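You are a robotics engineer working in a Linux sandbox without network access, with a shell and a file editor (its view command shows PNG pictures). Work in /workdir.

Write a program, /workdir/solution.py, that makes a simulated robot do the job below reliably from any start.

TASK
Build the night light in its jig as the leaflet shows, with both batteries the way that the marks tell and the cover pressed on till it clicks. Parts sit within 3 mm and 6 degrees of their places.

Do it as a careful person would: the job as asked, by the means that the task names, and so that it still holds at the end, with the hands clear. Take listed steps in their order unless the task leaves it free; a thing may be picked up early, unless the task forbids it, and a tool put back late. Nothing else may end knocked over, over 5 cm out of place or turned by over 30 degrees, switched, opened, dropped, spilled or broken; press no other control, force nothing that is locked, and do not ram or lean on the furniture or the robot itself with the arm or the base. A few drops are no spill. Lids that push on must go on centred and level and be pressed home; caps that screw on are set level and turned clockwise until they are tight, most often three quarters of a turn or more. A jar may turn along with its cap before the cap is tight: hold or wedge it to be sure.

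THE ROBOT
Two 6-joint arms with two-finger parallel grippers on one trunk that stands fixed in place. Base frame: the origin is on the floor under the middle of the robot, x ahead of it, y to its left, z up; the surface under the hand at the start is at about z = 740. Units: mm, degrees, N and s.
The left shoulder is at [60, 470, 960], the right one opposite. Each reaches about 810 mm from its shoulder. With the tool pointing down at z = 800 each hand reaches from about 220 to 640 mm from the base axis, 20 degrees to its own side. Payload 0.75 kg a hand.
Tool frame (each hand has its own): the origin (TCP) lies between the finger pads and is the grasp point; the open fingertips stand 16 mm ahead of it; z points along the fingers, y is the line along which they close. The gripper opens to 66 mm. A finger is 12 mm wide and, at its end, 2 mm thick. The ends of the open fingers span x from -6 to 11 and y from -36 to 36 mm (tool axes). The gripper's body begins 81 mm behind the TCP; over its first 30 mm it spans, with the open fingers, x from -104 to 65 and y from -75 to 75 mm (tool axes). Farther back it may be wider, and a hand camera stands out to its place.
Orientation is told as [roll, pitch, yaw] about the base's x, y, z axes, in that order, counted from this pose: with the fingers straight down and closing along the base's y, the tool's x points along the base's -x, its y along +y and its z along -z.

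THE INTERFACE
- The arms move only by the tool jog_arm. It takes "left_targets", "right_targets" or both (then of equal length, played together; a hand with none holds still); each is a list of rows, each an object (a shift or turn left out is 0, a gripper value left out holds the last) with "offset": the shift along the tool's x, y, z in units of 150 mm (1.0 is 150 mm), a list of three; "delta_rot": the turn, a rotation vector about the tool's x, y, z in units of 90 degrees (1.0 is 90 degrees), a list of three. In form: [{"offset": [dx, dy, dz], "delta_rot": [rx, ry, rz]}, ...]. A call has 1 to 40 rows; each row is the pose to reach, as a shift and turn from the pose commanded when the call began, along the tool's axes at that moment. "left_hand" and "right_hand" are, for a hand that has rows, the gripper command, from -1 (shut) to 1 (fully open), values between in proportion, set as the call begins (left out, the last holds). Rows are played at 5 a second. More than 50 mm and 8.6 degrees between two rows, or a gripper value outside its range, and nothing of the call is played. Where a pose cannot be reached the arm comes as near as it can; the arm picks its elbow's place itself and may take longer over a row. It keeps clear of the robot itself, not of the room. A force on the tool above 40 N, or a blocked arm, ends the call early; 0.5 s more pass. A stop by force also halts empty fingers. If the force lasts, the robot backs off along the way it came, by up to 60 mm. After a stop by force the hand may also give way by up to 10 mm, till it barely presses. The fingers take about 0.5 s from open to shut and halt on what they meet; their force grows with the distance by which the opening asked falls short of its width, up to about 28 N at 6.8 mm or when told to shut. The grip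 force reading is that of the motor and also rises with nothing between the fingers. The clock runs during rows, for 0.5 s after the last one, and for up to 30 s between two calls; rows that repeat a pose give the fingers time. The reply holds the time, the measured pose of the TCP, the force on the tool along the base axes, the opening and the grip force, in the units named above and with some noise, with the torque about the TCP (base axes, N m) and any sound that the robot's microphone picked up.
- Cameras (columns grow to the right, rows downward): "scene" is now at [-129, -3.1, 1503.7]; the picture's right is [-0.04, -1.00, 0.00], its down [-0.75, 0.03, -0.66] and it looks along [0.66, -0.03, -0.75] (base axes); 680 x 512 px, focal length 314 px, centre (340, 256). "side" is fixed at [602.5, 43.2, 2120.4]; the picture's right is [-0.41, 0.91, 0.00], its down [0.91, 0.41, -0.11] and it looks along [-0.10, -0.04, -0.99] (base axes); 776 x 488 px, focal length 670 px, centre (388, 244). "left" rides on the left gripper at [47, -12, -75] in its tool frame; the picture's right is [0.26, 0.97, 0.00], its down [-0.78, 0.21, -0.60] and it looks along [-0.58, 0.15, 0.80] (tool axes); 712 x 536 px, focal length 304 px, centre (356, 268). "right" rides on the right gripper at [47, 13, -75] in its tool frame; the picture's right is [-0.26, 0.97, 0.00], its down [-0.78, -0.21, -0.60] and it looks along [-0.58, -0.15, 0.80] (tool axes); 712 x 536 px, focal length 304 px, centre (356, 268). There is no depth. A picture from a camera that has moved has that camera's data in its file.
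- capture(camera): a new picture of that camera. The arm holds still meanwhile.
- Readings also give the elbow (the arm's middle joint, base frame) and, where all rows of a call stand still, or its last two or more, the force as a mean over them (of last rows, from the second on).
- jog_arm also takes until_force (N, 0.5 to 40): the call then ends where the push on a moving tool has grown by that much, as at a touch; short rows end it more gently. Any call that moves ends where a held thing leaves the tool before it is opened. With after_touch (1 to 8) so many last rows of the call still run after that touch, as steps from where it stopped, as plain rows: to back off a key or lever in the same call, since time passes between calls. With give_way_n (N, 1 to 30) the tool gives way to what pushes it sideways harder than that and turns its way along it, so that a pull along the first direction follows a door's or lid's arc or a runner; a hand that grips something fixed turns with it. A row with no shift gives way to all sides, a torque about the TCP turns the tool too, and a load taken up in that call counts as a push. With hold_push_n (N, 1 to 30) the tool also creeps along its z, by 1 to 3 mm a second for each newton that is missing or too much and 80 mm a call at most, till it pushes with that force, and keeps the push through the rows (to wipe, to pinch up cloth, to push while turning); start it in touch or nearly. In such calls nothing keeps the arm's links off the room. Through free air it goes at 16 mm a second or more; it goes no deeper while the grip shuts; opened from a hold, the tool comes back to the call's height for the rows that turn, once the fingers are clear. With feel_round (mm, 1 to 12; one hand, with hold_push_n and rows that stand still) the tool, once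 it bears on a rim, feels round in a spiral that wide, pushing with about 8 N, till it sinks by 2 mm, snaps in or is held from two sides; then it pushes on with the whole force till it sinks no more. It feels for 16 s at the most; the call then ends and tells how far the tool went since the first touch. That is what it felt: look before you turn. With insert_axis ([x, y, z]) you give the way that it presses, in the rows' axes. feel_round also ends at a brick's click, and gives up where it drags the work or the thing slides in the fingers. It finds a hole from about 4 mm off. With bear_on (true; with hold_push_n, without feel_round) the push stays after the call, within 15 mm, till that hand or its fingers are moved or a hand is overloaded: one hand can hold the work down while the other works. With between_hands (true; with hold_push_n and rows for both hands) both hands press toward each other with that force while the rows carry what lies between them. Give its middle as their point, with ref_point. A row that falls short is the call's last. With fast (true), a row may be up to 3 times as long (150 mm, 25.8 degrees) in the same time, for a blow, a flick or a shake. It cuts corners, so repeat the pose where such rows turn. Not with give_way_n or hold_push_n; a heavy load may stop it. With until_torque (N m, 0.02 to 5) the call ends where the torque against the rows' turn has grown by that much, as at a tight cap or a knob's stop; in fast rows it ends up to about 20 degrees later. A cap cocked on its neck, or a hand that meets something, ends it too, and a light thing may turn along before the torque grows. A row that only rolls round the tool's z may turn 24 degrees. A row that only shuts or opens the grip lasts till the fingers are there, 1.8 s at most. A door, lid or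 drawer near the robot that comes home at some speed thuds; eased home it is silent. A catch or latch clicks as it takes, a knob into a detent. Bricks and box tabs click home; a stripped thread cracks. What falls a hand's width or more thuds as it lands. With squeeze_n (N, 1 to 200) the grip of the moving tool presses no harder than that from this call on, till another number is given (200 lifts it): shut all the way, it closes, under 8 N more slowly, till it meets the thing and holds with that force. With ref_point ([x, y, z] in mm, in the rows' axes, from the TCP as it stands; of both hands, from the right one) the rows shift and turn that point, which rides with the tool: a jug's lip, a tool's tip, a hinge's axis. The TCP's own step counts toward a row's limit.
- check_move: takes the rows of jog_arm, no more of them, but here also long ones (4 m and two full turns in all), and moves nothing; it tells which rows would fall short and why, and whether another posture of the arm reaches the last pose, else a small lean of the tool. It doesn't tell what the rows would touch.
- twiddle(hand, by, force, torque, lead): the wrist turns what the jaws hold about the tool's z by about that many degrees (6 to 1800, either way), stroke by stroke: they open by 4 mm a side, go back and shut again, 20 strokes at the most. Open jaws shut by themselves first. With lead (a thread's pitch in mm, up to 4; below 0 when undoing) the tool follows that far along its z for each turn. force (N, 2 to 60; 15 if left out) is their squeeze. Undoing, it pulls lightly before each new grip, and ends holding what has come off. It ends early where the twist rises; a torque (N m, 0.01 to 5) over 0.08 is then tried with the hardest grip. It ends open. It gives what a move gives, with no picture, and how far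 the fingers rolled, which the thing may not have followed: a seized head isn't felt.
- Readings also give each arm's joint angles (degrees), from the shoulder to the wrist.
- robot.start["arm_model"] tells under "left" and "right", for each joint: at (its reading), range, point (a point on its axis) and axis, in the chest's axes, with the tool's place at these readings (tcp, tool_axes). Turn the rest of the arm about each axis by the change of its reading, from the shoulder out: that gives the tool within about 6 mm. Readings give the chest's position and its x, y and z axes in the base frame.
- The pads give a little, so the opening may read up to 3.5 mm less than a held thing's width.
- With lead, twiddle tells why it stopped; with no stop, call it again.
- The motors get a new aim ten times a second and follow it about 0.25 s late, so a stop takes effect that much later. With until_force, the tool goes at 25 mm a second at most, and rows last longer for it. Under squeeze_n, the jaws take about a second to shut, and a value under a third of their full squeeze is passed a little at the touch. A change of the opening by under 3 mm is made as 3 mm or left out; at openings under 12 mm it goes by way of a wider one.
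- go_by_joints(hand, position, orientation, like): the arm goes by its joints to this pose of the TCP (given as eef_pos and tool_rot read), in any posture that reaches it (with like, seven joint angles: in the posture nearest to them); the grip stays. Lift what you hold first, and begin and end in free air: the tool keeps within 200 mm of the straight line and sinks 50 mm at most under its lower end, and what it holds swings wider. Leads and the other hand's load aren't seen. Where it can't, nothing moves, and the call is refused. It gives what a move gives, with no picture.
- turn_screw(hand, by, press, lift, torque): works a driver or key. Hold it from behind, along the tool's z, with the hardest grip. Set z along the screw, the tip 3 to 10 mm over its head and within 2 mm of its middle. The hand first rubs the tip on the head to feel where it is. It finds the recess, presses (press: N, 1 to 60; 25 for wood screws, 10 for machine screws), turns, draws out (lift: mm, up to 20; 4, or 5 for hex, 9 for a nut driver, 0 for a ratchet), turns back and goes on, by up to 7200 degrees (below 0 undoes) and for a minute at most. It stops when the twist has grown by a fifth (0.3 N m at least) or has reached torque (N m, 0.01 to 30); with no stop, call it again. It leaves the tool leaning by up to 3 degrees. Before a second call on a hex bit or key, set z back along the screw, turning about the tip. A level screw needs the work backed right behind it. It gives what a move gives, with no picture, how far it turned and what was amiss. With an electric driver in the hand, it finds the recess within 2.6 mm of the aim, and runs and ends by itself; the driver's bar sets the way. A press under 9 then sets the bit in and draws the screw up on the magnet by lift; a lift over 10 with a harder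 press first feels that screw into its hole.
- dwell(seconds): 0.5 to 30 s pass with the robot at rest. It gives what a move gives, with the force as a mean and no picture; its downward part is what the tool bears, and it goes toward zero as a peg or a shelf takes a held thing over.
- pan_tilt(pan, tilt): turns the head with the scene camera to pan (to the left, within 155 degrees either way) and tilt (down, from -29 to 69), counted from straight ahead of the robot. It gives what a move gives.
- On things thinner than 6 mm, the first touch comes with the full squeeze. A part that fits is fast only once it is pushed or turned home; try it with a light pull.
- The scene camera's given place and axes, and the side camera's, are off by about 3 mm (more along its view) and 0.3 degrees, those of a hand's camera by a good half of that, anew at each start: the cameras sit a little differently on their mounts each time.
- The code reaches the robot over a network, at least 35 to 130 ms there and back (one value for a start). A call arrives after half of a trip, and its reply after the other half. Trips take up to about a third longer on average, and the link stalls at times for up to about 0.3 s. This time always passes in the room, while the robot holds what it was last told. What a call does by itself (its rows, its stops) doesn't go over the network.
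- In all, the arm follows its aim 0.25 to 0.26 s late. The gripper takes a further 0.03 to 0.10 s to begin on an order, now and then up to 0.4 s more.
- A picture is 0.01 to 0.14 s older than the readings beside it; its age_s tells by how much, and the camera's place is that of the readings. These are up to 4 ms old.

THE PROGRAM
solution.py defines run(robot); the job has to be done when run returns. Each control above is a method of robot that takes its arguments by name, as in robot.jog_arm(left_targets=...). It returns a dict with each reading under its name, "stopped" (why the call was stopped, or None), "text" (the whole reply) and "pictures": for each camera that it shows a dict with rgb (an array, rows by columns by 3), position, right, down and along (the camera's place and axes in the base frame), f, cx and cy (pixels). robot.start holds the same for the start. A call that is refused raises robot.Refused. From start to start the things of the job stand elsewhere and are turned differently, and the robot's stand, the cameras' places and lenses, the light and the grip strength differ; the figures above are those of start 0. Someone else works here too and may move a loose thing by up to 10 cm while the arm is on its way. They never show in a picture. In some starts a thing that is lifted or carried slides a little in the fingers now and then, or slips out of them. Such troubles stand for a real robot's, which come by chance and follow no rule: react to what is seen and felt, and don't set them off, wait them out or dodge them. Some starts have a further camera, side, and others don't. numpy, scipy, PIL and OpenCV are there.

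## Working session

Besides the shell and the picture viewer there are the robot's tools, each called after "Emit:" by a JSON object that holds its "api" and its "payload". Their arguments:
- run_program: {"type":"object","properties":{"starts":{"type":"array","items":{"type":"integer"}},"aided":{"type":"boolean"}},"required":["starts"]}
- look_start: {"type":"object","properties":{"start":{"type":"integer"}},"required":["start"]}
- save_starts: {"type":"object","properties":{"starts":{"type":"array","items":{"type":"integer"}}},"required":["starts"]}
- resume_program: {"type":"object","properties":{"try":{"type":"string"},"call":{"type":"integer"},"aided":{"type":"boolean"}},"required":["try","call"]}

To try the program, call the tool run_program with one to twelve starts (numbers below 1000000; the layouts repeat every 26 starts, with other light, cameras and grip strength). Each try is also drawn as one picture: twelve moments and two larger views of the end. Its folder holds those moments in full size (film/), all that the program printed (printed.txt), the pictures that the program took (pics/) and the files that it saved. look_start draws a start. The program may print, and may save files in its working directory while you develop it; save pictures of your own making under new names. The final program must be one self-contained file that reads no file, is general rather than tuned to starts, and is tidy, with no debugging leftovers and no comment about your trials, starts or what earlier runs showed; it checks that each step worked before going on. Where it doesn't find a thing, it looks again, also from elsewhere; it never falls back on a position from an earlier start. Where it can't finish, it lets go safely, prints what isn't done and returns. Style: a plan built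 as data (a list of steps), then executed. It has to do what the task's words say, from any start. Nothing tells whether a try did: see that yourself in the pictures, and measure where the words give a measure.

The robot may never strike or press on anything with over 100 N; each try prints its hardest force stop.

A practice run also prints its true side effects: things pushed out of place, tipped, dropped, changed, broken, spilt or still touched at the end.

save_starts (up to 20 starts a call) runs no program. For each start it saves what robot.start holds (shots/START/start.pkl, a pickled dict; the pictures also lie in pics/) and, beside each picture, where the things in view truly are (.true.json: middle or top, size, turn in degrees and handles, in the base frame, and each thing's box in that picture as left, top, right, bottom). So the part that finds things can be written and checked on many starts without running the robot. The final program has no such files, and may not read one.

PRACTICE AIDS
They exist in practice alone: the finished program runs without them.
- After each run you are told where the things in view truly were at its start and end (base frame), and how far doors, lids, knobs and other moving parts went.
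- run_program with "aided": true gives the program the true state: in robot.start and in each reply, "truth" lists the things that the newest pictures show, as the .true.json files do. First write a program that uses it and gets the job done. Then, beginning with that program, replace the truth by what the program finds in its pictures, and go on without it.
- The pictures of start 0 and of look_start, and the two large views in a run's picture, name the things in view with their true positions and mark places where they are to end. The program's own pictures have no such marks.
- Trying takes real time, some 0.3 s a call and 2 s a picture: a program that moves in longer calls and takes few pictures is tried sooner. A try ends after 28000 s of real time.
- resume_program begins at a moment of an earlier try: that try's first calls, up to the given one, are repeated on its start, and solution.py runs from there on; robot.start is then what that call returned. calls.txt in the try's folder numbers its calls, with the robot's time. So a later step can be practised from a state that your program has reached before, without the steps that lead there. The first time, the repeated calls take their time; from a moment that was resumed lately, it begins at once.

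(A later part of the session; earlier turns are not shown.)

View /workdir/v/m.png

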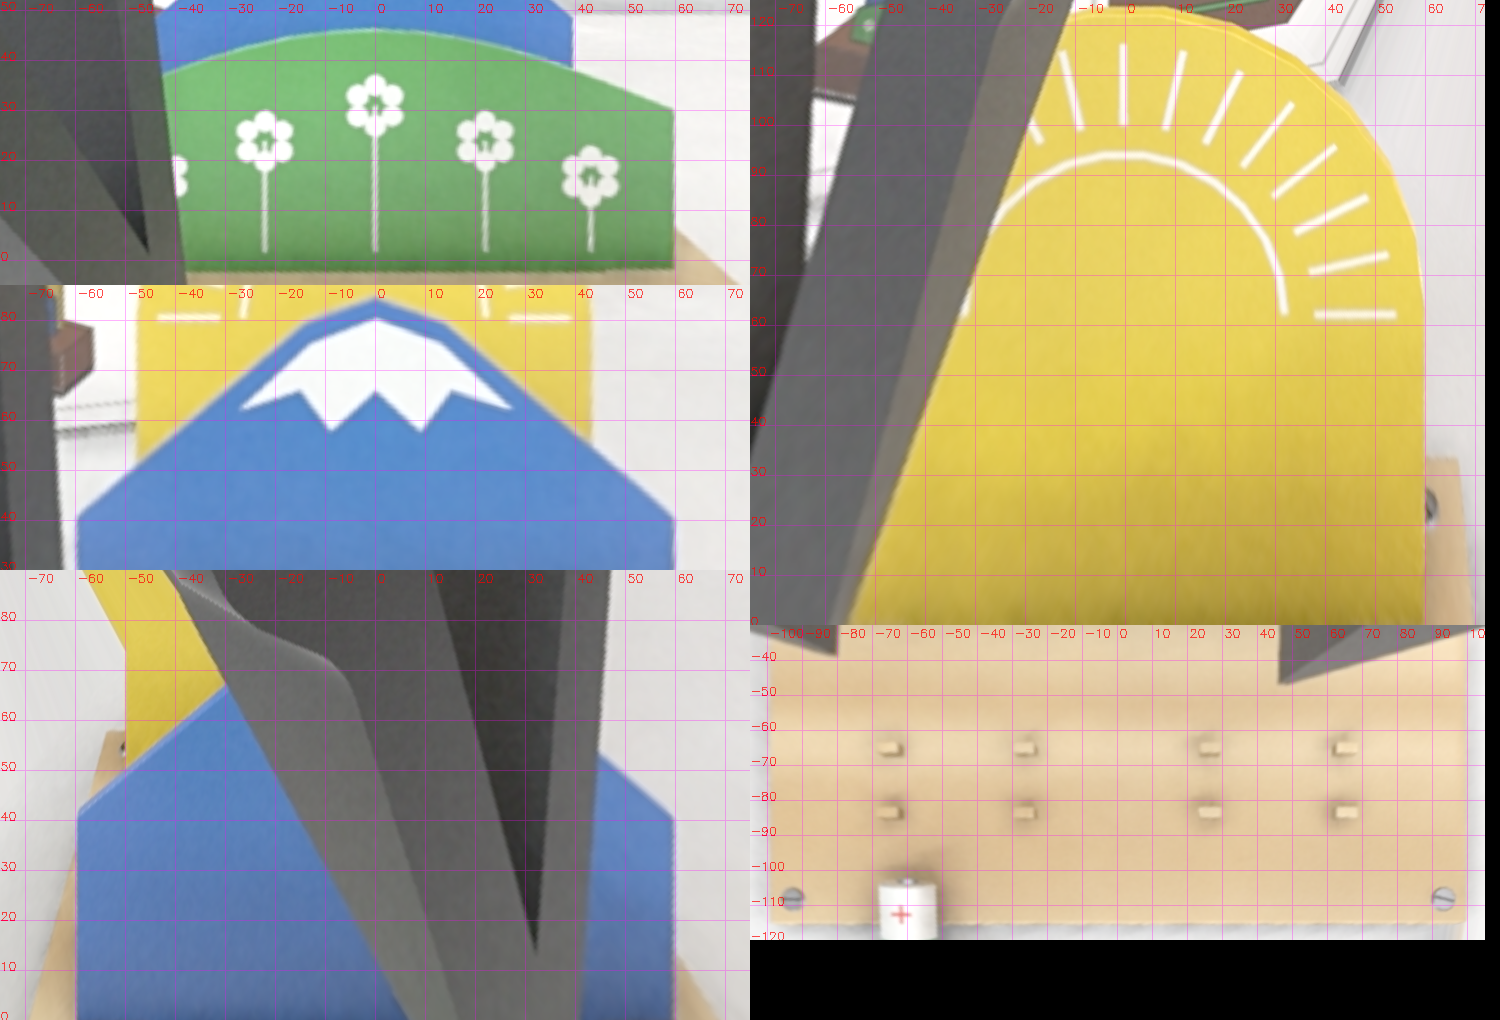

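```bash
cd /workdir && ls -la . src runs && cat src/a_geom.py && cat src/c_vision.py
```

```text
.:
total 116
drwxr-xr-x  8 agent agent 4096 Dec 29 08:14 .
drwxr-xr-x 22 root  root  4096 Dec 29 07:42 ..
-rw-r--r--  1 agent agent 4188 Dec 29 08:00 base.py
-rw-r--r--  1 agent agent 2098 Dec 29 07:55 ex2.py
-rw-r--r--  1 agent agent 2327 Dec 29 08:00 ex3.py
-rw-r--r--  1 agent agent 5514 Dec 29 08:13 jig.pkl
-rw-r--r--  1 agent agent 1219 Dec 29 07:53 kin.py
-rw-r--r--  1 agent agent  438 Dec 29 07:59 lg.py
-rw-r--r--  1 agent agent 1613 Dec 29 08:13 m_err.py
-rw-r--r--  1 agent agent 1517 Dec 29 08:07 m_fing.py
-rw-r--r--  1 agent agent 1471 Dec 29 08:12 m_fing2.py
-rw-r--r--  1 agent agent 2028 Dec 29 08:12 m_jig.py
-rw-r--r--  1 agent agent 2014 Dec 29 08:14 m_parts.py
-rw-r--r--  1 agent agent 2165 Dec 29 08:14 m_rack.py
-rw-r--r--  1 agent agent  846 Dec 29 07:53 mont.py
drwxr-xr-x  2 agent agent 4096 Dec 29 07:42 pics
drwxr-xr-x  5 agent agent 4096 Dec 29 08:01 runs
drwxr-xr-x 28 agent agent 4096 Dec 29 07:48 shots
-rw-r--r--  1 agent agent 6515 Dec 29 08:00 solution.py
drwxr-xr-x  2 agent agent 4096 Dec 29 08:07 src
drwxr-xr-x  3 agent agent 4096 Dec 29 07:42 start0
-rw-r--r--  1 agent agent 1628 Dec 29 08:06 tri.py
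drwxr-xr-x  2 agent agent 4096 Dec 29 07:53 v
-rw-r--r--  1 agent agent  905 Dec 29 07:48 view_starts.py
-rw-r--r--  1 agent agent 6534 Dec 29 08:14 vis.py

runs:
total 20
drwxr-xr-x 5 agent agent 4096 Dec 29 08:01 .
drwxr-xr-x 8 agent agent 4096 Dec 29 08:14 ..
drwxr-xr-x 4 agent agent 4096 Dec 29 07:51 003_start0
drwxr-xr-x 4 agent agent 4096 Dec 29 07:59 004_start3
drwxr-xr-x 4 agent agent 4096 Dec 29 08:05 005_start23

src:
total 24
drwxr-xr-x 2 agent agent 4096 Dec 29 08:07 .
drwxr-xr-x 8 agent agent 4096 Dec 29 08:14 ..
-rw-r--r-- 1 agent agent 5772 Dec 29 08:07 a_geom.py
-rw-r--r-- 1 agent agent 7777 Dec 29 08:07 c_vision.py
import cv2
import numpy as np
from scipy.optimize import least_squares
from scipy.spatial.transform import Rotation

# ---------------------------------------------------------------- geometry (mm, degrees)

X, Y, Z = np.eye(3)


def turn(vector):
    return Rotation.from_rotvec(vector, degrees=True).as_matrix()


def frame(position=(0, 0, 0), axes=np.eye(3)):
    pose = np.eye(4)
    pose[:3, :3], pose[:3, 3] = axes, position
    return pose


def spin(vector):
    return frame(axes=turn(vector))


def inv(pose):
    return frame(-pose[:3, :3].T @ pose[:3, 3], pose[:3, :3].T)


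def apply(pose, points):
    return np.asarray(points, float) @ pose[:3, :3].T + pose[:3, 3]


def to_twist(pose):
    return np.r_[pose[:3, 3], Rotation.from_matrix(pose[:3, :3]).as_rotvec(degrees=True)]


def from_twist(twist):
    return frame(twist[:3], turn(twist[3:]))


def unit(vector):
    return vector / np.maximum(np.linalg.norm(vector, axis=-1, keepdims=True), 1e-12)


def apart(a, b):
    """Distance and angle between two poses."""
    twist = to_twist(inv(a) @ b)
    return np.linalg.norm(twist[:3]), np.linalg.norm(twist[3:])


def heading(pose):
    return np.degrees(np.arctan2(pose[1, 0], pose[0, 0]))


# ---------------------------------------------------------------- shapes

# Colours as shares of the table's white, and how far brightness (as a logarithm) and hue may stray.
PAINTS = {
    "table": ((0.85, 0.85, 0.85), 0.45, 0.045),
    "wood": ((0.82, 0.63, 0.37), 0.45, 0.045),
    "black": ((0.19, 0.19, 0.20), 0.55, 0.05),
    "red": ((0.95, 0.33, 0.26), 0.5, 0.12),
    "white": ((0.95, 0.95, 0.95), 0.4, 0.05),
    "metal": ((0.62, 0.60, 0.60), 0.6, 0.05),
    "brown": ((0.48, 0.32, 0.25), 0.5, 0.045),
    "slot": ((0.10, 0.08, 0.06), 0.6, 0.08),
    "cell": ((0.17, 0.46, 0.28), 0.55, 0.07),
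    "led": ((0.98, 0.80, 0.25), 0.35, 0.09),
    "green": ((0.30, 0.56, 0.26), 0.5, 0.06),
    "blue": ((0.22, 0.38, 0.75), 0.5, 0.08),
    "yellow": ((0.95, 0.77, 0.18), 0.45, 0.06),
    "finger": ((0.19, 0.19, 0.19), 0.7, 0.05),
    "unknown": ((0.5, 0.5, 0.5), 1e3, 1e3),
}
PAINT = {name: index for index, name in enumerate(PAINTS)}


class Solid:
    """A convex body between two rings of corners."""

    def __init__(self, low, high, paint, traced=True):
        n = len(low)
        self.corners = np.vstack([low, high]).astype(float)
        self.paint, self.traced = PAINT[paint], traced
        low, high = self.corners[:n], self.corners[n:]
        i, j = np.arange(n), (np.arange(n) + 1) % n
        caps = [np.cross(ring, ring[j]).sum(0) for ring in (low, high)]
        normals = unit(np.vstack([np.cross(high[j] - low, high - low[j]), caps]))
        anchors = np.vstack([(low + low[j] + high + high[j]) / 4, low[0], high[0]])
        self.centre = self.corners.mean(0)
        self.radius = np.linalg.norm(self.corners - self.centre, axis=1).max()
        self.normals = normals * np.sign(np.sum(normals * (anchors - self.centre), 1))[:, None]
        self.offsets = (self.normals @ self.corners.T).max(1)
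        self.edges = self.corners[np.vstack([np.c_[i, j], np.c_[i, j] + n, np.c_[i, i + n]])]
        self.faces = np.vstack([np.c_[i, i * 0 + n], np.c_[i, i * 0 + n + 1], np.c_[(i - 1) % n, i]])

    def cast(self, origin, rays):
        """How far along each unit ray the solid begins."""
        slope = rays @ self.normals.T
        reach = (self.offsets - self.normals @ origin) / np.where(np.abs(slope) < 1e-12, 1e-12, slope)
        enter = np.where(slope < 0, reach, 0).max(1)
        leave = np.where(slope >= 0, reach, np.inf).min(1)
        return np.where(enter < leave, enter, np.inf)

    def outline(self, eye):
        """The edges that may show from the eye: contours and sharp creases."""
        front = (self.normals @ eye > self.offsets)[self.faces]
        sharp = np.sum(self.normals[self.faces[:, 0]] * self.normals[self.faces[:, 1]], 1) < 0.8
        return np.flatnonzero((front[:, 0] != front[:, 1]) | (front.all(1) & sharp))

    def clearance(self, points):
        """A lower bound of each point's distance; below zero inside."""
        return (points @ self.normals.T - self.offsets).max(-1)


def prism(outline, axis, start, end, paint, traced=True):
    rings = [np.insert(np.asarray(outline, float), axis, level, axis=1) for level in (start, end)]
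    return Solid(*rings, paint, traced)


def box(x, y, length, width, bottom, top, paint, traced=True):
    outline = np.array([[-1, -1], [1, -1], [1, 1], [-1, 1]]) * [length / 2, width / 2] + [x, y]
    return prism(outline, 2, bottom, top, paint, traced)


def mark(x, y, length, width, level, paint):
    return box(x, y, length, width, level - 0.02, level + 0.02, paint)


def circle(a, b, radius, corners=12):
    angles = np.arange(corners) * 2 * np.pi / corners
    return np.c_[a + radius * np.cos(angles), b + radius * np.sin(angles)]


def cast(scene, eye, rays):
    """Distance and paint of what each ray meets first in a list of (solids, pose)."""
    depth, paint = np.full(len(rays), np.inf), np.full(len(rays), PAINT["unknown"])
    for solids, pose in scene:
        origin, local = apply(inv(pose), eye), rays @ pose[:3, :3]
        towards = np.array([solid.centre for solid in solids]) - origin
        slack = np.sum(towards ** 2, 1) - np.array([solid.radius for solid in solids]) ** 2
        near = (towards @ local.T > np.sqrt(np.maximum(slack, 0))[:, None]) | (slack <= 0)[:, None]
        for solid, chosen in zip(solids, near):
            chosen = np.flatnonzero(chosen)
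            if len(chosen):
                distance = solid.cast(origin, local[chosen])
                first = distance < depth[chosen]
                depth[chosen[first]], paint[chosen[first]] = distance[first], solid.paint
    return depth, paint


# ---------------------------------------------------------------- seeing

def tone(rgb):
    """Brightness and two hue values of white-balanced colours."""
    total = np.maximum(rgb.sum(-1), 0) + 0.25
    red, green, blue = np.moveaxis(rgb, -1, 0)
    return np.stack([np.log(total), (red - green) / total, (green - blue) / total], -1)


TONES = tone(np.array([colour for colour, _, _ in PAINTS.values()]))
SPREADS = np.array([(light, hue, hue) for _, light, hue in PAINTS.values()])


def mismatch(tones, paint):
    return np.sum(((tones - TONES[paint]) / SPREADS[paint]) ** 2, -1)


def table_white(rgb):
    """The colour of the brighter part of the table, which fills much of every picture."""
    pixels = rgb[::4, ::4].reshape(-1, 3).astype(float)
    pixels = pixels[pixels.sum(1) > np.percentile(pixels.sum(1), 55)]
    grey = np.ptp(pixels, axis=1) / pixels.max(1)
    return np.percentile(pixels[grey <= np.percentile(grey, 60)], 60, axis=0)


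class View:
    """A picture with its lens; all geometry here is in the camera's frame."""

    def __init__(self, picture, white=None):
        self.pose = frame(picture["position"], Rotation.from_matrix(
            np.c_[picture["right"], picture["down"], picture["along"]]).as_matrix())
        self.f, self.centre = picture["f"], np.array([picture["cx"], picture["cy"]]) - 0.5
        self.white = table_white(picture["rgb"]) if white is None else white
        self.rgb = cv2.GaussianBlur((picture["rgb"] / self.white).astype(np.float32), (0, 0), 0.6)
        self.size = np.array(self.rgb.shape[1::-1])

    def project(self, points):
        return self.centre + self.f * points[..., :2] / np.maximum(points[..., 2:], 1e-3)

    def rays(self, pixels):
        flat = (pixels - self.centre) / self.f
        return unit(np.concatenate([flat, np.ones_like(flat[..., :1])], -1))

    def inside(self, pixels, margin=3):
        return np.all((pixels > margin) & (pixels < self.size - 1 - margin), -1)

    def colours(self, pixels):
        grid = pixels.astype(np.float32).reshape(-1, pixels.shape[-2], 2)
        found = cv2.remap(self.rgb, grid, None, cv2.INTER_LINEAR, borderMode=cv2.BORDER_REPLICATE)
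        return found.reshape(pixels.shape[:-1] + (3,))

    def trace(self, solids, pose, others, spacing=4.0):
        """Points on the visible edges of a shape, with their normals and the paints on both sides."""
        eye = inv(pose)[:3, 3]
        ends = np.vstack([solid.edges[solid.outline(eye)] for solid in solids if solid.traced])
        seen = apply(pose, ends)
        length = np.linalg.norm(ends[:, 1] - ends[:, 0], axis=1) * self.f / np.maximum(seen[..., 2].mean(1), 60)
        counts = np.clip(np.round(length / spacing), 1, 120).astype(int)
        edge = np.repeat(np.arange(len(ends)), counts)
        share = (np.arange(len(edge)) - (np.cumsum(counts) - counts)[edge] + 0.5) / counts[edge]
        along = ends[edge, 1] - ends[edge, 0]
        points = ends[edge, 0] + share[:, None] * along
        seen = apply(pose, points)
        pixels = self.project(seen)
        tangent = self.project(apply(pose, points + 1e-3 * along)) - pixels
        weight = np.minimum(np.linalg.norm(tangent, axis=1) * 1e3 / counts[edge] / spacing, 1)
        keep = (seen[:, 2] > 15) & self.inside(pixels, 4) & (weight > 0.15)
        points, seen, pixels, weight = points[keep], seen[keep], pixels[keep], weight[keep]
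        normals = unit(tangent[keep] @ [[0, 1], [-1, 0]])
        probes = pixels + np.array([0, -0.4, 0.4, -1.8, 1.8])[:, None, None] * normals
        depth, paint = cast([(solids, pose)] + others, np.zeros(3), self.rays(probes).reshape(-1, 3))
        depth, paint = depth.reshape(5, -1), paint.reshape(5, -1)
        keep = (depth[0] > np.linalg.norm(seen, axis=1) - 0.5) & (paint[1] != paint[2])
        keep &= (paint[1] == paint[3]) & (paint[2] == paint[4])
        if solids[0].paint != PAINT["finger"]:
            keep &= np.all(paint != PAINT["finger"], 0)
        return points[keep], pixels[keep], normals[keep], paint[1:3, keep], weight[keep]

    def search(self, pixels, normals, paints, reach):
        """Along each normal, the offset of the best edge between the two paints, and its merit."""
        pace = 0.5 if reach < 12 else 1.0
        side, slope = int(2 / pace), int(1 / pace)
        steps = np.arange(-round(reach / pace) - side, round(reach / pace) + side + 1) * pace
        line = pixels[:, None] + steps[:, None] * normals[:, None]
        tangent = (normals @ [[0, 1], [-1, 0]])[:, None]
        profile = sum(self.colours(line + k * tangent) for k in (-1, 0, 1)) / 3
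        change = np.linalg.norm(np.roll(profile, -slope, 1) - np.roll(profile, slope, 1), axis=2)
        tones = tone(profile)
        before, after = tones[:, :-2 * side], tones[:, 2 * side:]
        first, second = paints[0][:, None], paints[1][:, None]
        misfit = [np.minimum(mismatch(here, paint), np.where(paint == PAINT["table"], 4, 99))
                  + 2 * (paint == PAINT["unknown"]) for here, paint in ((before, first), (after, second))]
        wanted = unit((TONES[second] - TONES[first]) * [1, 6, 6])
        agree = np.sum(unit((after - before) * [1, 6, 6]) * wanted, -1)
        agree = np.where((first == PAINT["unknown"]) | (second == PAINT["unknown"]), 1, np.clip(agree + 0.3, 0, 1))
        lower, middle, upper = (change[:, side + k:len(steps) - side + k] for k in (-1, 0, 1))
        merit = (middle >= lower) * (middle > upper) * middle ** 2 / (middle ** 2 + 0.1 ** 2)
        merit *= agree * np.exp(-(misfit[0] + misfit[1]) / 10) * self.inside(line[:, side:-side], 1)
        best = np.arange(len(pixels)), np.argmax(merit * np.exp(-(steps[side:-side] / reach) ** 2), 1)
        bend = np.minimum(lower[best] - 2 * middle[best] + upper[best], -1e-6)
        shift = np.clip(0.5 * (lower[best] - upper[best]) / bend, -0.5, 0.5)
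        return steps[side:-side][best[1]] + pace * shift, merit[best]


class Fit:
    """The pose of a shape in a picture, drawn from a guess toward the edges that are seen."""

    def __init__(self, view, solids, guess, others, doubt, reaches, start=None):
        """doubt: the guess's covariance as a twist in the shape's frame; reaches: search widths in pixels."""
        self.pose = guess if start is None else start
        self.doubt, self.share, self.count = doubt, 0.0, 0.0
        trust = np.linalg.inv(doubt)
        for reach in reaches:
            points, pixels, normals, paints, weight = view.trace(solids, self.pose, others, 4 + reach / 6)
            if len(points) < 6:
                self.share = self.count = 0.0
                return
            offsets, merit = view.search(pixels, normals, paints, reach)
            targets = pixels + offsets[:, None] * normals
            for width in np.array([0.6, 0.4, 0.25, 0.2]) * reach:
                seen = apply(self.pose, points)
                error = np.sum((targets - view.project(seen)) * normals, 1)
                pull = np.c_[normals, -np.sum(normals * seen[:, :2], 1) / seen[:, 2]] * view.f / seen[:, 2:]
                pull = pull @ self.pose[:3, :3]
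                slopes = np.c_[pull, np.radians(np.cross(points, pull))]
                worth = weight * merit / (1 + (error / max(width, 0.7)) ** 2) ** 2 / (0.8 + reach / 8) ** 2
                knowledge = slopes.T * worth @ slopes + trust
                step = np.linalg.solve(knowledge, slopes.T @ (worth * error) - trust @ to_twist(inv(guess) @ self.pose))
                self.pose = self.pose @ from_twist(step)
            self.doubt = np.linalg.inv(knowledge)
            self.count = np.sum(weight * (np.abs(error) < 1.2) * (merit > 0.15))
            self.share = self.count / weight.sum()
            self.matches = points, targets, normals, weight * merit, error
```

```bash
cd /workdir && cat vis.py base.py lg.py mont.py view_starts.py
```

```text
import pickle
exec(open('/workdir/src/a_geom.py').read());exec(open('/workdir/src/c_vision.py').read())
from mont import mont
from lg import pics
def rpy(r): return Rotation.from_euler('xyz',r,degrees=True).as_matrix()@np.diag([-1.,1,-1])
def mount(e):
    h=e['cam'];M=frame(e['o'][h+'_eef_pos'],rpy(e['o'][h+'_tool_rot']))
    return inv(M)@View(e['pic']).pose
def overlay(view,items,s=2,gamma=0.6,fits=(),alle=False):
    im=(255*np.clip(view.rgb*0.85,0,1)**gamma).astype(np.uint8)[:,:,::-1]
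    im=cv2.resize(im,None,fx=s,fy=s,interpolation=cv2.INTER_CUBIC)
    P=lambda p:tuple(np.round(((p+0.5)*s-0.5)*16).astype(int))
    for k,(solids,pose) in enumerate(items):
        eye=inv(pose)[:3,3]
        for so in solids:
            for a,b in apply(pose,so.edges[so.outline(eye)]):
                pts=a+np.linspace(0,1,max(2,int(np.linalg.norm(a-b)*1.5)))[:,None]*(b-a);pts=pts[pts[:,2]>10]
                if not len(pts): continue
                d,_=cast(items,np.zeros(3),unit(pts))
                for p in view.project(pts[(d>np.linalg.norm(pts,axis=1)-0.5)|alle]):
                    if view.inside(p,0): cv2.circle(im,P(p),8,[(0,255,0),(255,0,255),(255,255,0),(0,128,255)][k%4],-1,cv2.LINE_AA,4)
    for f in fits:
        if hasattr(f,'matches'):
            for t,w,e in zip(f.matches[1],f.matches[3],f.matches[4]):
                if w>0.05: cv2.circle(im,P(t),20,(0,0,255) if abs(e)>1.2 else (255,0,0),-1,cv2.LINE_AA,4)
    return im
def bundle(build,par,free,obs,others,rounds=3,reaches=(4,3),prior=5.):
    """obs: list of dict(view,pose,...); build(par,ob)->solids"""
    for r in range(rounds):
        H=np.eye(len(free))/prior**2;g=np.zeros(len(free));tot=[]
        for ob in obs:
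            v=ob['view'];sol=build(par,ob)
            f=Fit(v,sol,ob.get('guess',ob['pose']),others(ob),ob.get('doubt',np.diag([20,20,20,10,10,10.])**2),reaches,ob['pose']);ob['pose']=f.pose;ob['fit']=f
            if f.count<8: continue
            pts,tg,nm,w,err=f.matches
            E0=np.vstack([s.edges for s in sol]);d=E0[:,1]-E0[:,0]
            t=np.clip(np.einsum('pek,ek->pe',pts[:,None]-E0[:,0],d)/np.maximum((d*d).sum(1),1e-9),0,1)
            k=np.argmin(np.linalg.norm(E0[:,0]+t[...,None]*d-pts[:,None],axis=2),1);t=t[np.arange(len(k)),k][:,None]
            def res(p,pose):
                E=np.vstack([s.edges for s in build(p,ob)]) if p is not par else E0
                return np.sum((v.project(apply(pose,E[k,0]*(1-t)+E[k,1]*t))-tg)*nm,1)
            r0=res(par,f.pose);w=w/(1+(r0/max(0.8,reaches[-1]/3))**2)**2
            Jp=np.array([(res({**par,n:par[n]+0.01},f.pose)-r0)/0.01 for n in free]).T
            Jc=np.array([(res(par,f.pose@from_twist(x*0.01))-r0)/0.01 for x in np.eye(6)]).T
            tr=np.linalg.inv(ob.get('doubt',np.eye(6)*400));x0=to_twist(inv(ob.get('guess',f.pose))@f.pose)
            A=Jc.T*w@Jc+tr;B=Jp.T*w@Jc
            H+=Jp.T*w@Jp-B@np.linalg.solve(A,B.T);g+=Jp.T@(w*r0)-B@np.linalg.solve(A,Jc.T@(w*r0)+tr@x0);tot.append(np.sqrt(np.sum(w*r0**2)/w.sum()))
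        st=-np.linalg.solve(H,g);par={**par,**{n:par[n]+x for n,x in zip(free,st)}}
    print('rms',np.round(np.mean(tot),3),'shares',np.round([o['fit'].share for o in obs],2))
    print(', '.join('%s=%.2f(%.2f)'%(n,par[n],s) for n,s in zip(free,np.sqrt(np.diag(np.linalg.inv(H))))))
    return par
def finger_solids(gap):
    tip=np.array([[8,.25,16],[8,1.95,16],[-2,1.95,16],[-2,.25,16]]);knuckle=np.array([[17.5,4.4,-30],[17.5,21.2,-30],[-17.7,21.2,-30],[-17.7,4.4,-30]])
    out=[]
    for s in(-1,1):
        f=lambda r:(r+[0,gap/2,0])*[1,s,1]
        out.append(Solid(f(tip),f(knuckle),'finger'))
        out.append(Solid(f(np.array([[19,4.4,-30],[19,30,-30],[-18,30,-30],[-18,4.4,-30.]])),f(np.array([[23,7,-45],[23,32,-45],[-21,32,-45],[-21,7,-45.]])),'finger',False))
        out.append(Solid(f(np.array([[28,7,-38],[28,32,-38],[-21,32,-38],[-21,6,-38.]])),f(np.array([[28,8,-80],[28,32,-80],[-21,32,-80],[-21,8,-80.]])),'finger',False))
    return out
def carry(pose,cov):
    R=pose[:3,:3];p=pose[:3,3];K=np.array([[0,-p[2],p[1]],[p[2],0,-p[0]],[-p[1],p[0],0]])
    A=np.block([[R,np.radians(1)*K@R],[np.zeros((3,3)),R]]);return A@cov@A.T
def calib(E):
    """true camera pose in tool frame from pictures E (one camera, one start)"""
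    G=mount(E[0]);out=[]
    for e in E:
        g=e['o'][e['cam']+'_finger_gap']
        if g<45: continue
        f=Fit(View(e['pic']),finger_solids(g),inv(G),[],carry(G,np.diag([1.5,1.5,3,.2,.2,.2])**2),(16,8,4,2))
        if f.count>110: out.append(to_twist(f.pose@G))
        if len(out)>5: break
    return inv(from_twist(np.median(out,0))@inv(G))
def load(run,pred,body):
    A=pics(run);M={h:calib([e for e in A if e['cam']==h]) for h in('left','right')}
    obs=[]
    for e in A:
        if e['cam'] in M and pred(e):
            h=e['cam'];tool=frame(e['o'][h+'_eef_pos'],rpy(e['o'][h+'_tool_rot']))
            B=body(e) if callable(body) else body
            obs.append(dict(view=View(e['pic']),e=e,tool=tool,mount=M[h],body=B,guess0=inv(tool@M[h])@B,fing=(finger_solids(e['o'][h+'_finger_gap']),inv(M[h]))))
    return obs
TABLE=[box(0,0,1500,1500,-20,0,'table',False)]
def rect(o,org,u,v,ur,vr,s,g=0.6,gain=0.95):
    U,V=np.meshgrid(np.arange(*ur,1/s),np.arange(vr[1],vr[0],-1/s))
    P=np.array(org)+U[...,None]*u+V[...,None]*v
    im=o['view'].colours(o['view'].project(apply(o['pose'],P)))
    im=np.ascontiguousarray((255*np.clip(im*gain,0,1)**g).astype(np.uint8)[:,:,::-1]);ov=im.copy()
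    for a in range(int(np.ceil(ur[0]/10)*10),int(ur[1]),10):
        x=int((a-ur[0])*s);cv2.line(ov,(x,0),(x,im.shape[0]),(255,0,255),1);cv2.putText(im,str(a),(x+2,12),0,.4,(0,0,255))
    for a in range(int(np.ceil(vr[0]/10)*10),int(vr[1]),10):
        y=int((vr[1]-a)*s);cv2.line(ov,(0,y),(im.shape[1],y),(255,0,255),1);cv2.putText(im,str(a),(0,y),0,.4,(0,0,255))
    return cv2.addWeighted(im,.7,ov,.3,0)
import base
DQ={('004_start3','right'):[-0.19,-0.46,1.22,0.9,-1.49,-4.25],('005_start23','left'):[-0.66,-0.66,1.33,2.42,-1.89,-2.65]}
def load2(run,pred,body):
    O=load(run,pred,body)
    for o in O:
        h=o['e']['cam'];q=np.delete(o['e']['o'][h+'_joint angles'],2)
        o['tool']=base.fk(h,q+DQ.get((run,h),0));o['pose']=o['guess0']=inv(o['tool']@o['mount'])@o['body']
    return O
def P_(x,y,z,yaw): return frame([x,y,z],turn([0,0,yaw]))
def coarse(obs,build,par,others,sd=(6,6,6,3,3,3.)):
    for o in obs:
        o['pose']=Fit(o['view'],build(par,o),o['guess0'],others(o),carry(inv(o['body'])@o['tool'],np.diag(sd)**2),(40,30,20,12,8)).pose
import numpy as np, pickle, time, os
from scipy.spatial.transform import Rotation as Rot
R0=np.diag([-1.,1,-1])
def rv(w): return Rot.from_rotvec(w).as_matrix()
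def rpy(r): return Rot.from_euler('xyz',r,degrees=True).as_matrix()@R0
def T(R,p):
    M=np.eye(4);M[:3,:3]=R;M[:3,3]=p;return M
UP=np.hypot(300,60);FORE=300.;HAND=199.7;BEND=np.arctan2(60,300)
SG={'left':1,'right':-1}
def fk(side,q):
    s=SG[side];a=np.radians(q)
    R=rv([0,0,-s*a[0]])@rv([0,a[1],0]);p=np.array([60,470*s,960.])+R@[60,0,300]
    R=R@rv([0,a[2],0]);p=p+R@[0,0,FORE]
    R=R@rv([0,0,-s*a[3]])@rv([0,a[4],0])@rv([0,0,-s*a[5]])
    return T(R,p+R@[0,0,HAND])
def ik(side,M):
    s=SG[side];w=M[:3,3]-HAND*M[:3,2]-[60,470*s,960.]
    az=np.arctan2(w[1],w[0]);r=np.hypot(w[0],w[1]);D=np.linalg.norm(w)
    g=np.arccos(np.clip((D*D-UP*UP-FORE*FORE)/(2*UP*FORE),-1,1))
    al=np.arctan2(r,w[2])-np.arctan2(FORE*np.sin(g),UP+FORE*np.cos(g))
    R=(rv([0,0,az])@rv([0,al+g,0])).T@M[:3,:3]
    a,b,c=Rot.from_matrix(R).as_euler('ZYZ')
    return np.degrees([-s*az,al-BEND,g+BEND,-s*a,b,-s*c]),D
def pose(p,yaw=0,lean=0,to=0):
    """tool turned by yaw about the vertical, then its fingers leant by lean toward azimuth to"""
    t=np.radians(to)
    return T(rv(np.radians(lean)*np.array([np.sin(t),-np.cos(t),0]))@rpy([0,0,yaw]),p)
BODY=np.array([[x,y,16] for x in(-6,11) for y in(-36,36)]+[[x,y,z] for x,z in((-102,-95),(-112,-117)) for y in(-23,23)]+[[x,y,-81] for x in(-30,35) for y in(-75,75)]+[[65,y,z] for y in(-25,25) for z in(-70,-95)],float)
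LOG=[]
class X:
    def __init__(s,robot):
        s.r=robot;s.o=robot.start
        s.cmd={h:T(rpy(s.o[h+'_tool_rot']),s.o[h+'_eef_pos']) for h in SG}
    def rd(s,h): return T(rpy(s.o[h+'_tool_rot']),s.o[h+'_eef_pos'])
    def move(s,h,M,step=25,hold=1,grip=None,tag='',**kw):
        A=s.cmd[h];D=np.linalg.inv(A)@M
        d=D[:3,3];w=Rot.from_matrix(D[:3,:3]).as_rotvec(degrees=True)
        n=min(40-hold,int(max(np.linalg.norm(d)/step,np.linalg.norm(w)/7))+1)
        far=max(ik(h,A@T(rv(np.radians(w*k/n)),d*k/n))[1] for k in range(1,n+1))
        if far>601: print('TOO FAR',tag,far);return
        rows=[{'offset':list(d*k/n/150),'delta_rot':list(w*k/n/90)} for k in list(range(1,n+1))+[n]*hold]
        if grip is not None: kw[h+'_hand']=grip
        s.o=o=s.r.jog_arm(**{h+'_targets':rows},**kw)
        s.cmd[h]=M
        q=np.delete(o[h+'_joint angles'],2);qc,D=ik(h,M)
        LOG.append(dict(kind='move',h=h,cmd=M,tag=tag,o={k:v for k,v in o.items() if k!='pictures'}))
        print(tag,h,np.round(M[:3,3]),'D %.0f'%D,'err',np.round(o[h+'_eef_pos']-M[:3,3],1),'dq',np.round(q-qc,2),o[h+'_ft_force'],o[h+'_finger_gap'],o['stopped'],o['text'].split('t: ')[0][:200])
        return o
    def go(s,h,M,hold=1,grip=None,tag='',**kw):
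        A=s.cmd[h];qa,_=ik(h,A);qb,D=ik(h,M)
        n=1
        while True:
            Ms=[fk(h,qa+(qb-qa)*k/n) for k in range(n+1)]
            if all(np.linalg.norm(a[:3,3]-b[:3,3])<30 and Rot.from_matrix(a[:3,:3].T@b[:3,:3]).magnitude()<np.radians(7.5) for a,b in zip(Ms,Ms[1:])) and np.abs(qb-qa).max()/n<8: break
            n+=1
        Ms=Ms[1:]+[Ms[-1]]*hold
        if grip is not None: kw[h+'_hand']=grip
        for i in range(0,len(Ms),40):
            rows=[]
            for P in Ms[i:i+40]:
                E=np.linalg.inv(s.cmd[h])@P
                rows.append({'offset':list(E[:3,3]/150),'delta_rot':list(Rot.from_matrix(E[:3,:3]).as_rotvec(degrees=True)/90)})
            s.o=o=s.r.jog_arm(**{h+'_targets':rows},**kw);s.cmd[h]=P
        q=np.delete(o[h+'_joint angles'],2)
        LOG.append(dict(kind='move',h=h,cmd=M,tag=tag,o={k:v for k,v in o.items() if k!='pictures'}))
        if np.abs(q-qb).max()>3 or o['stopped']: print(tag,h,np.round(M[:3,3]),'D %.0f'%D,'err',np.round(o[h+'_eef_pos']-M[:3,3],1),'dq',np.round(q-qb,2),o[h+'_ft_force'],o[h+'_finger_gap'],o['stopped'],o['text'].split('t: ')[0][:200])
        return o
    def cap(s,c,tag=''):
        o=s.r.capture(camera=c)
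        LOG.append(dict(kind='pic',cam=c,tag=tag,pic=dict(o['pictures'][c]),truth=o.get('truth'),o={k:v for k,v in s.o.items() if k!='pictures'}))
        return o
def save(): pickle.dump(LOG,open('log.pkl','wb'))
import pickle,cv2,numpy as np
from mont import mont
def pics(run):
    return [e for e in pickle.load(open(f'runs/{run}/log.pkl','rb')) if e['kind']=='pic']
def show(P,cols=2,scale=1,flip=True,out='v/m.png'):
    ims=[]
    for e in P:
        im=e['pic']['rgb'][:,:,::-1]
        im=np.ascontiguousarray(im[::-1,::-1] if flip else im)
        cv2.putText(im,e['tag'],(5,25),0,0.8,(0,0,255),2);ims.append(im)
    mont(ims,out,cols,scale)
import sys,cv2,numpy as np
def mont(files,out,cols=2,scale=1.0,flip=False):
    ims=[]
    for f in files:
        im=cv2.imread(f) if isinstance(f,str) else f
        if flip: im=np.ascontiguousarray(im[::-1,::-1])
        if scale!=1: im=cv2.resize(im,None,fx=scale,fy=scale,interpolation=cv2.INTER_AREA if scale<1 else cv2.INTER_CUBIC)
        if isinstance(f,str): cv2.putText(im,f.split('/')[-1][:-4],(5,20),0,0.6,(0,0,255),2)
        ims.append(im)
    H=max(i.shape[0] for i in ims);W=max(i.shape[1] for i in ims)
    ims=[cv2.copyMakeBorder(i,0,H-i.shape[0],0,W-i.shape[1],0) for i in ims]
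    while len(ims)%cols: ims.append(ims[0]*0)
    cv2.imwrite(out,np.vstack([np.hstack(ims[j:j+cols]) for j in range(0,len(ims),cols)]))
if __name__=='__main__':
    mont(sys.argv[4:],'v/m.png',int(sys.argv[1]),float(sys.argv[2]),int(sys.argv[3]))
import pickle,json,cv2,numpy as np
def proj(p,X):
    d=np.asarray(X,float)-p['position']
    return np.stack([p['cx']+p['f']*(d@p['right'])/(d@p['along']),p['cy']+p['f']*(d@p['down'])/(d@p['along'])],-1)
def ortho(p,z,x0,x1,y0,y1,s):
    xs=np.arange(x1,x0,-1/s); ys=np.arange(y1,y0,-1/s)
    X,Y=np.meshgrid(xs,ys,indexing='ij')
    uv=proj(p,np.stack([X,Y,np.full_like(X,z)],-1)).astype(np.float32)
    return cv2.remap(p['rgb'][:,:,::-1],uv[...,0],uv[...,1],cv2.INTER_CUBIC)
if __name__=='__main__':
  for k in range(0,26,6):
    ims=[]
    for i in range(k,min(k+6,26)):
        s=pickle.load(open(f'shots/{i}/start.pkl','rb'))
        im=ortho(s['pictures']['side'],750,260,900,-480,480,0.9)
        cv2.putText(im,str(i),(10,30),0,1,(0,0,255),2)
        ims.append(im)
    while len(ims)<6: ims.append(ims[0]*0)
    cv2.imwrite(f'v/side{k}.png',np.vstack([np.hstack(ims[j:j+2]) for j in (0,2,4)]))
```

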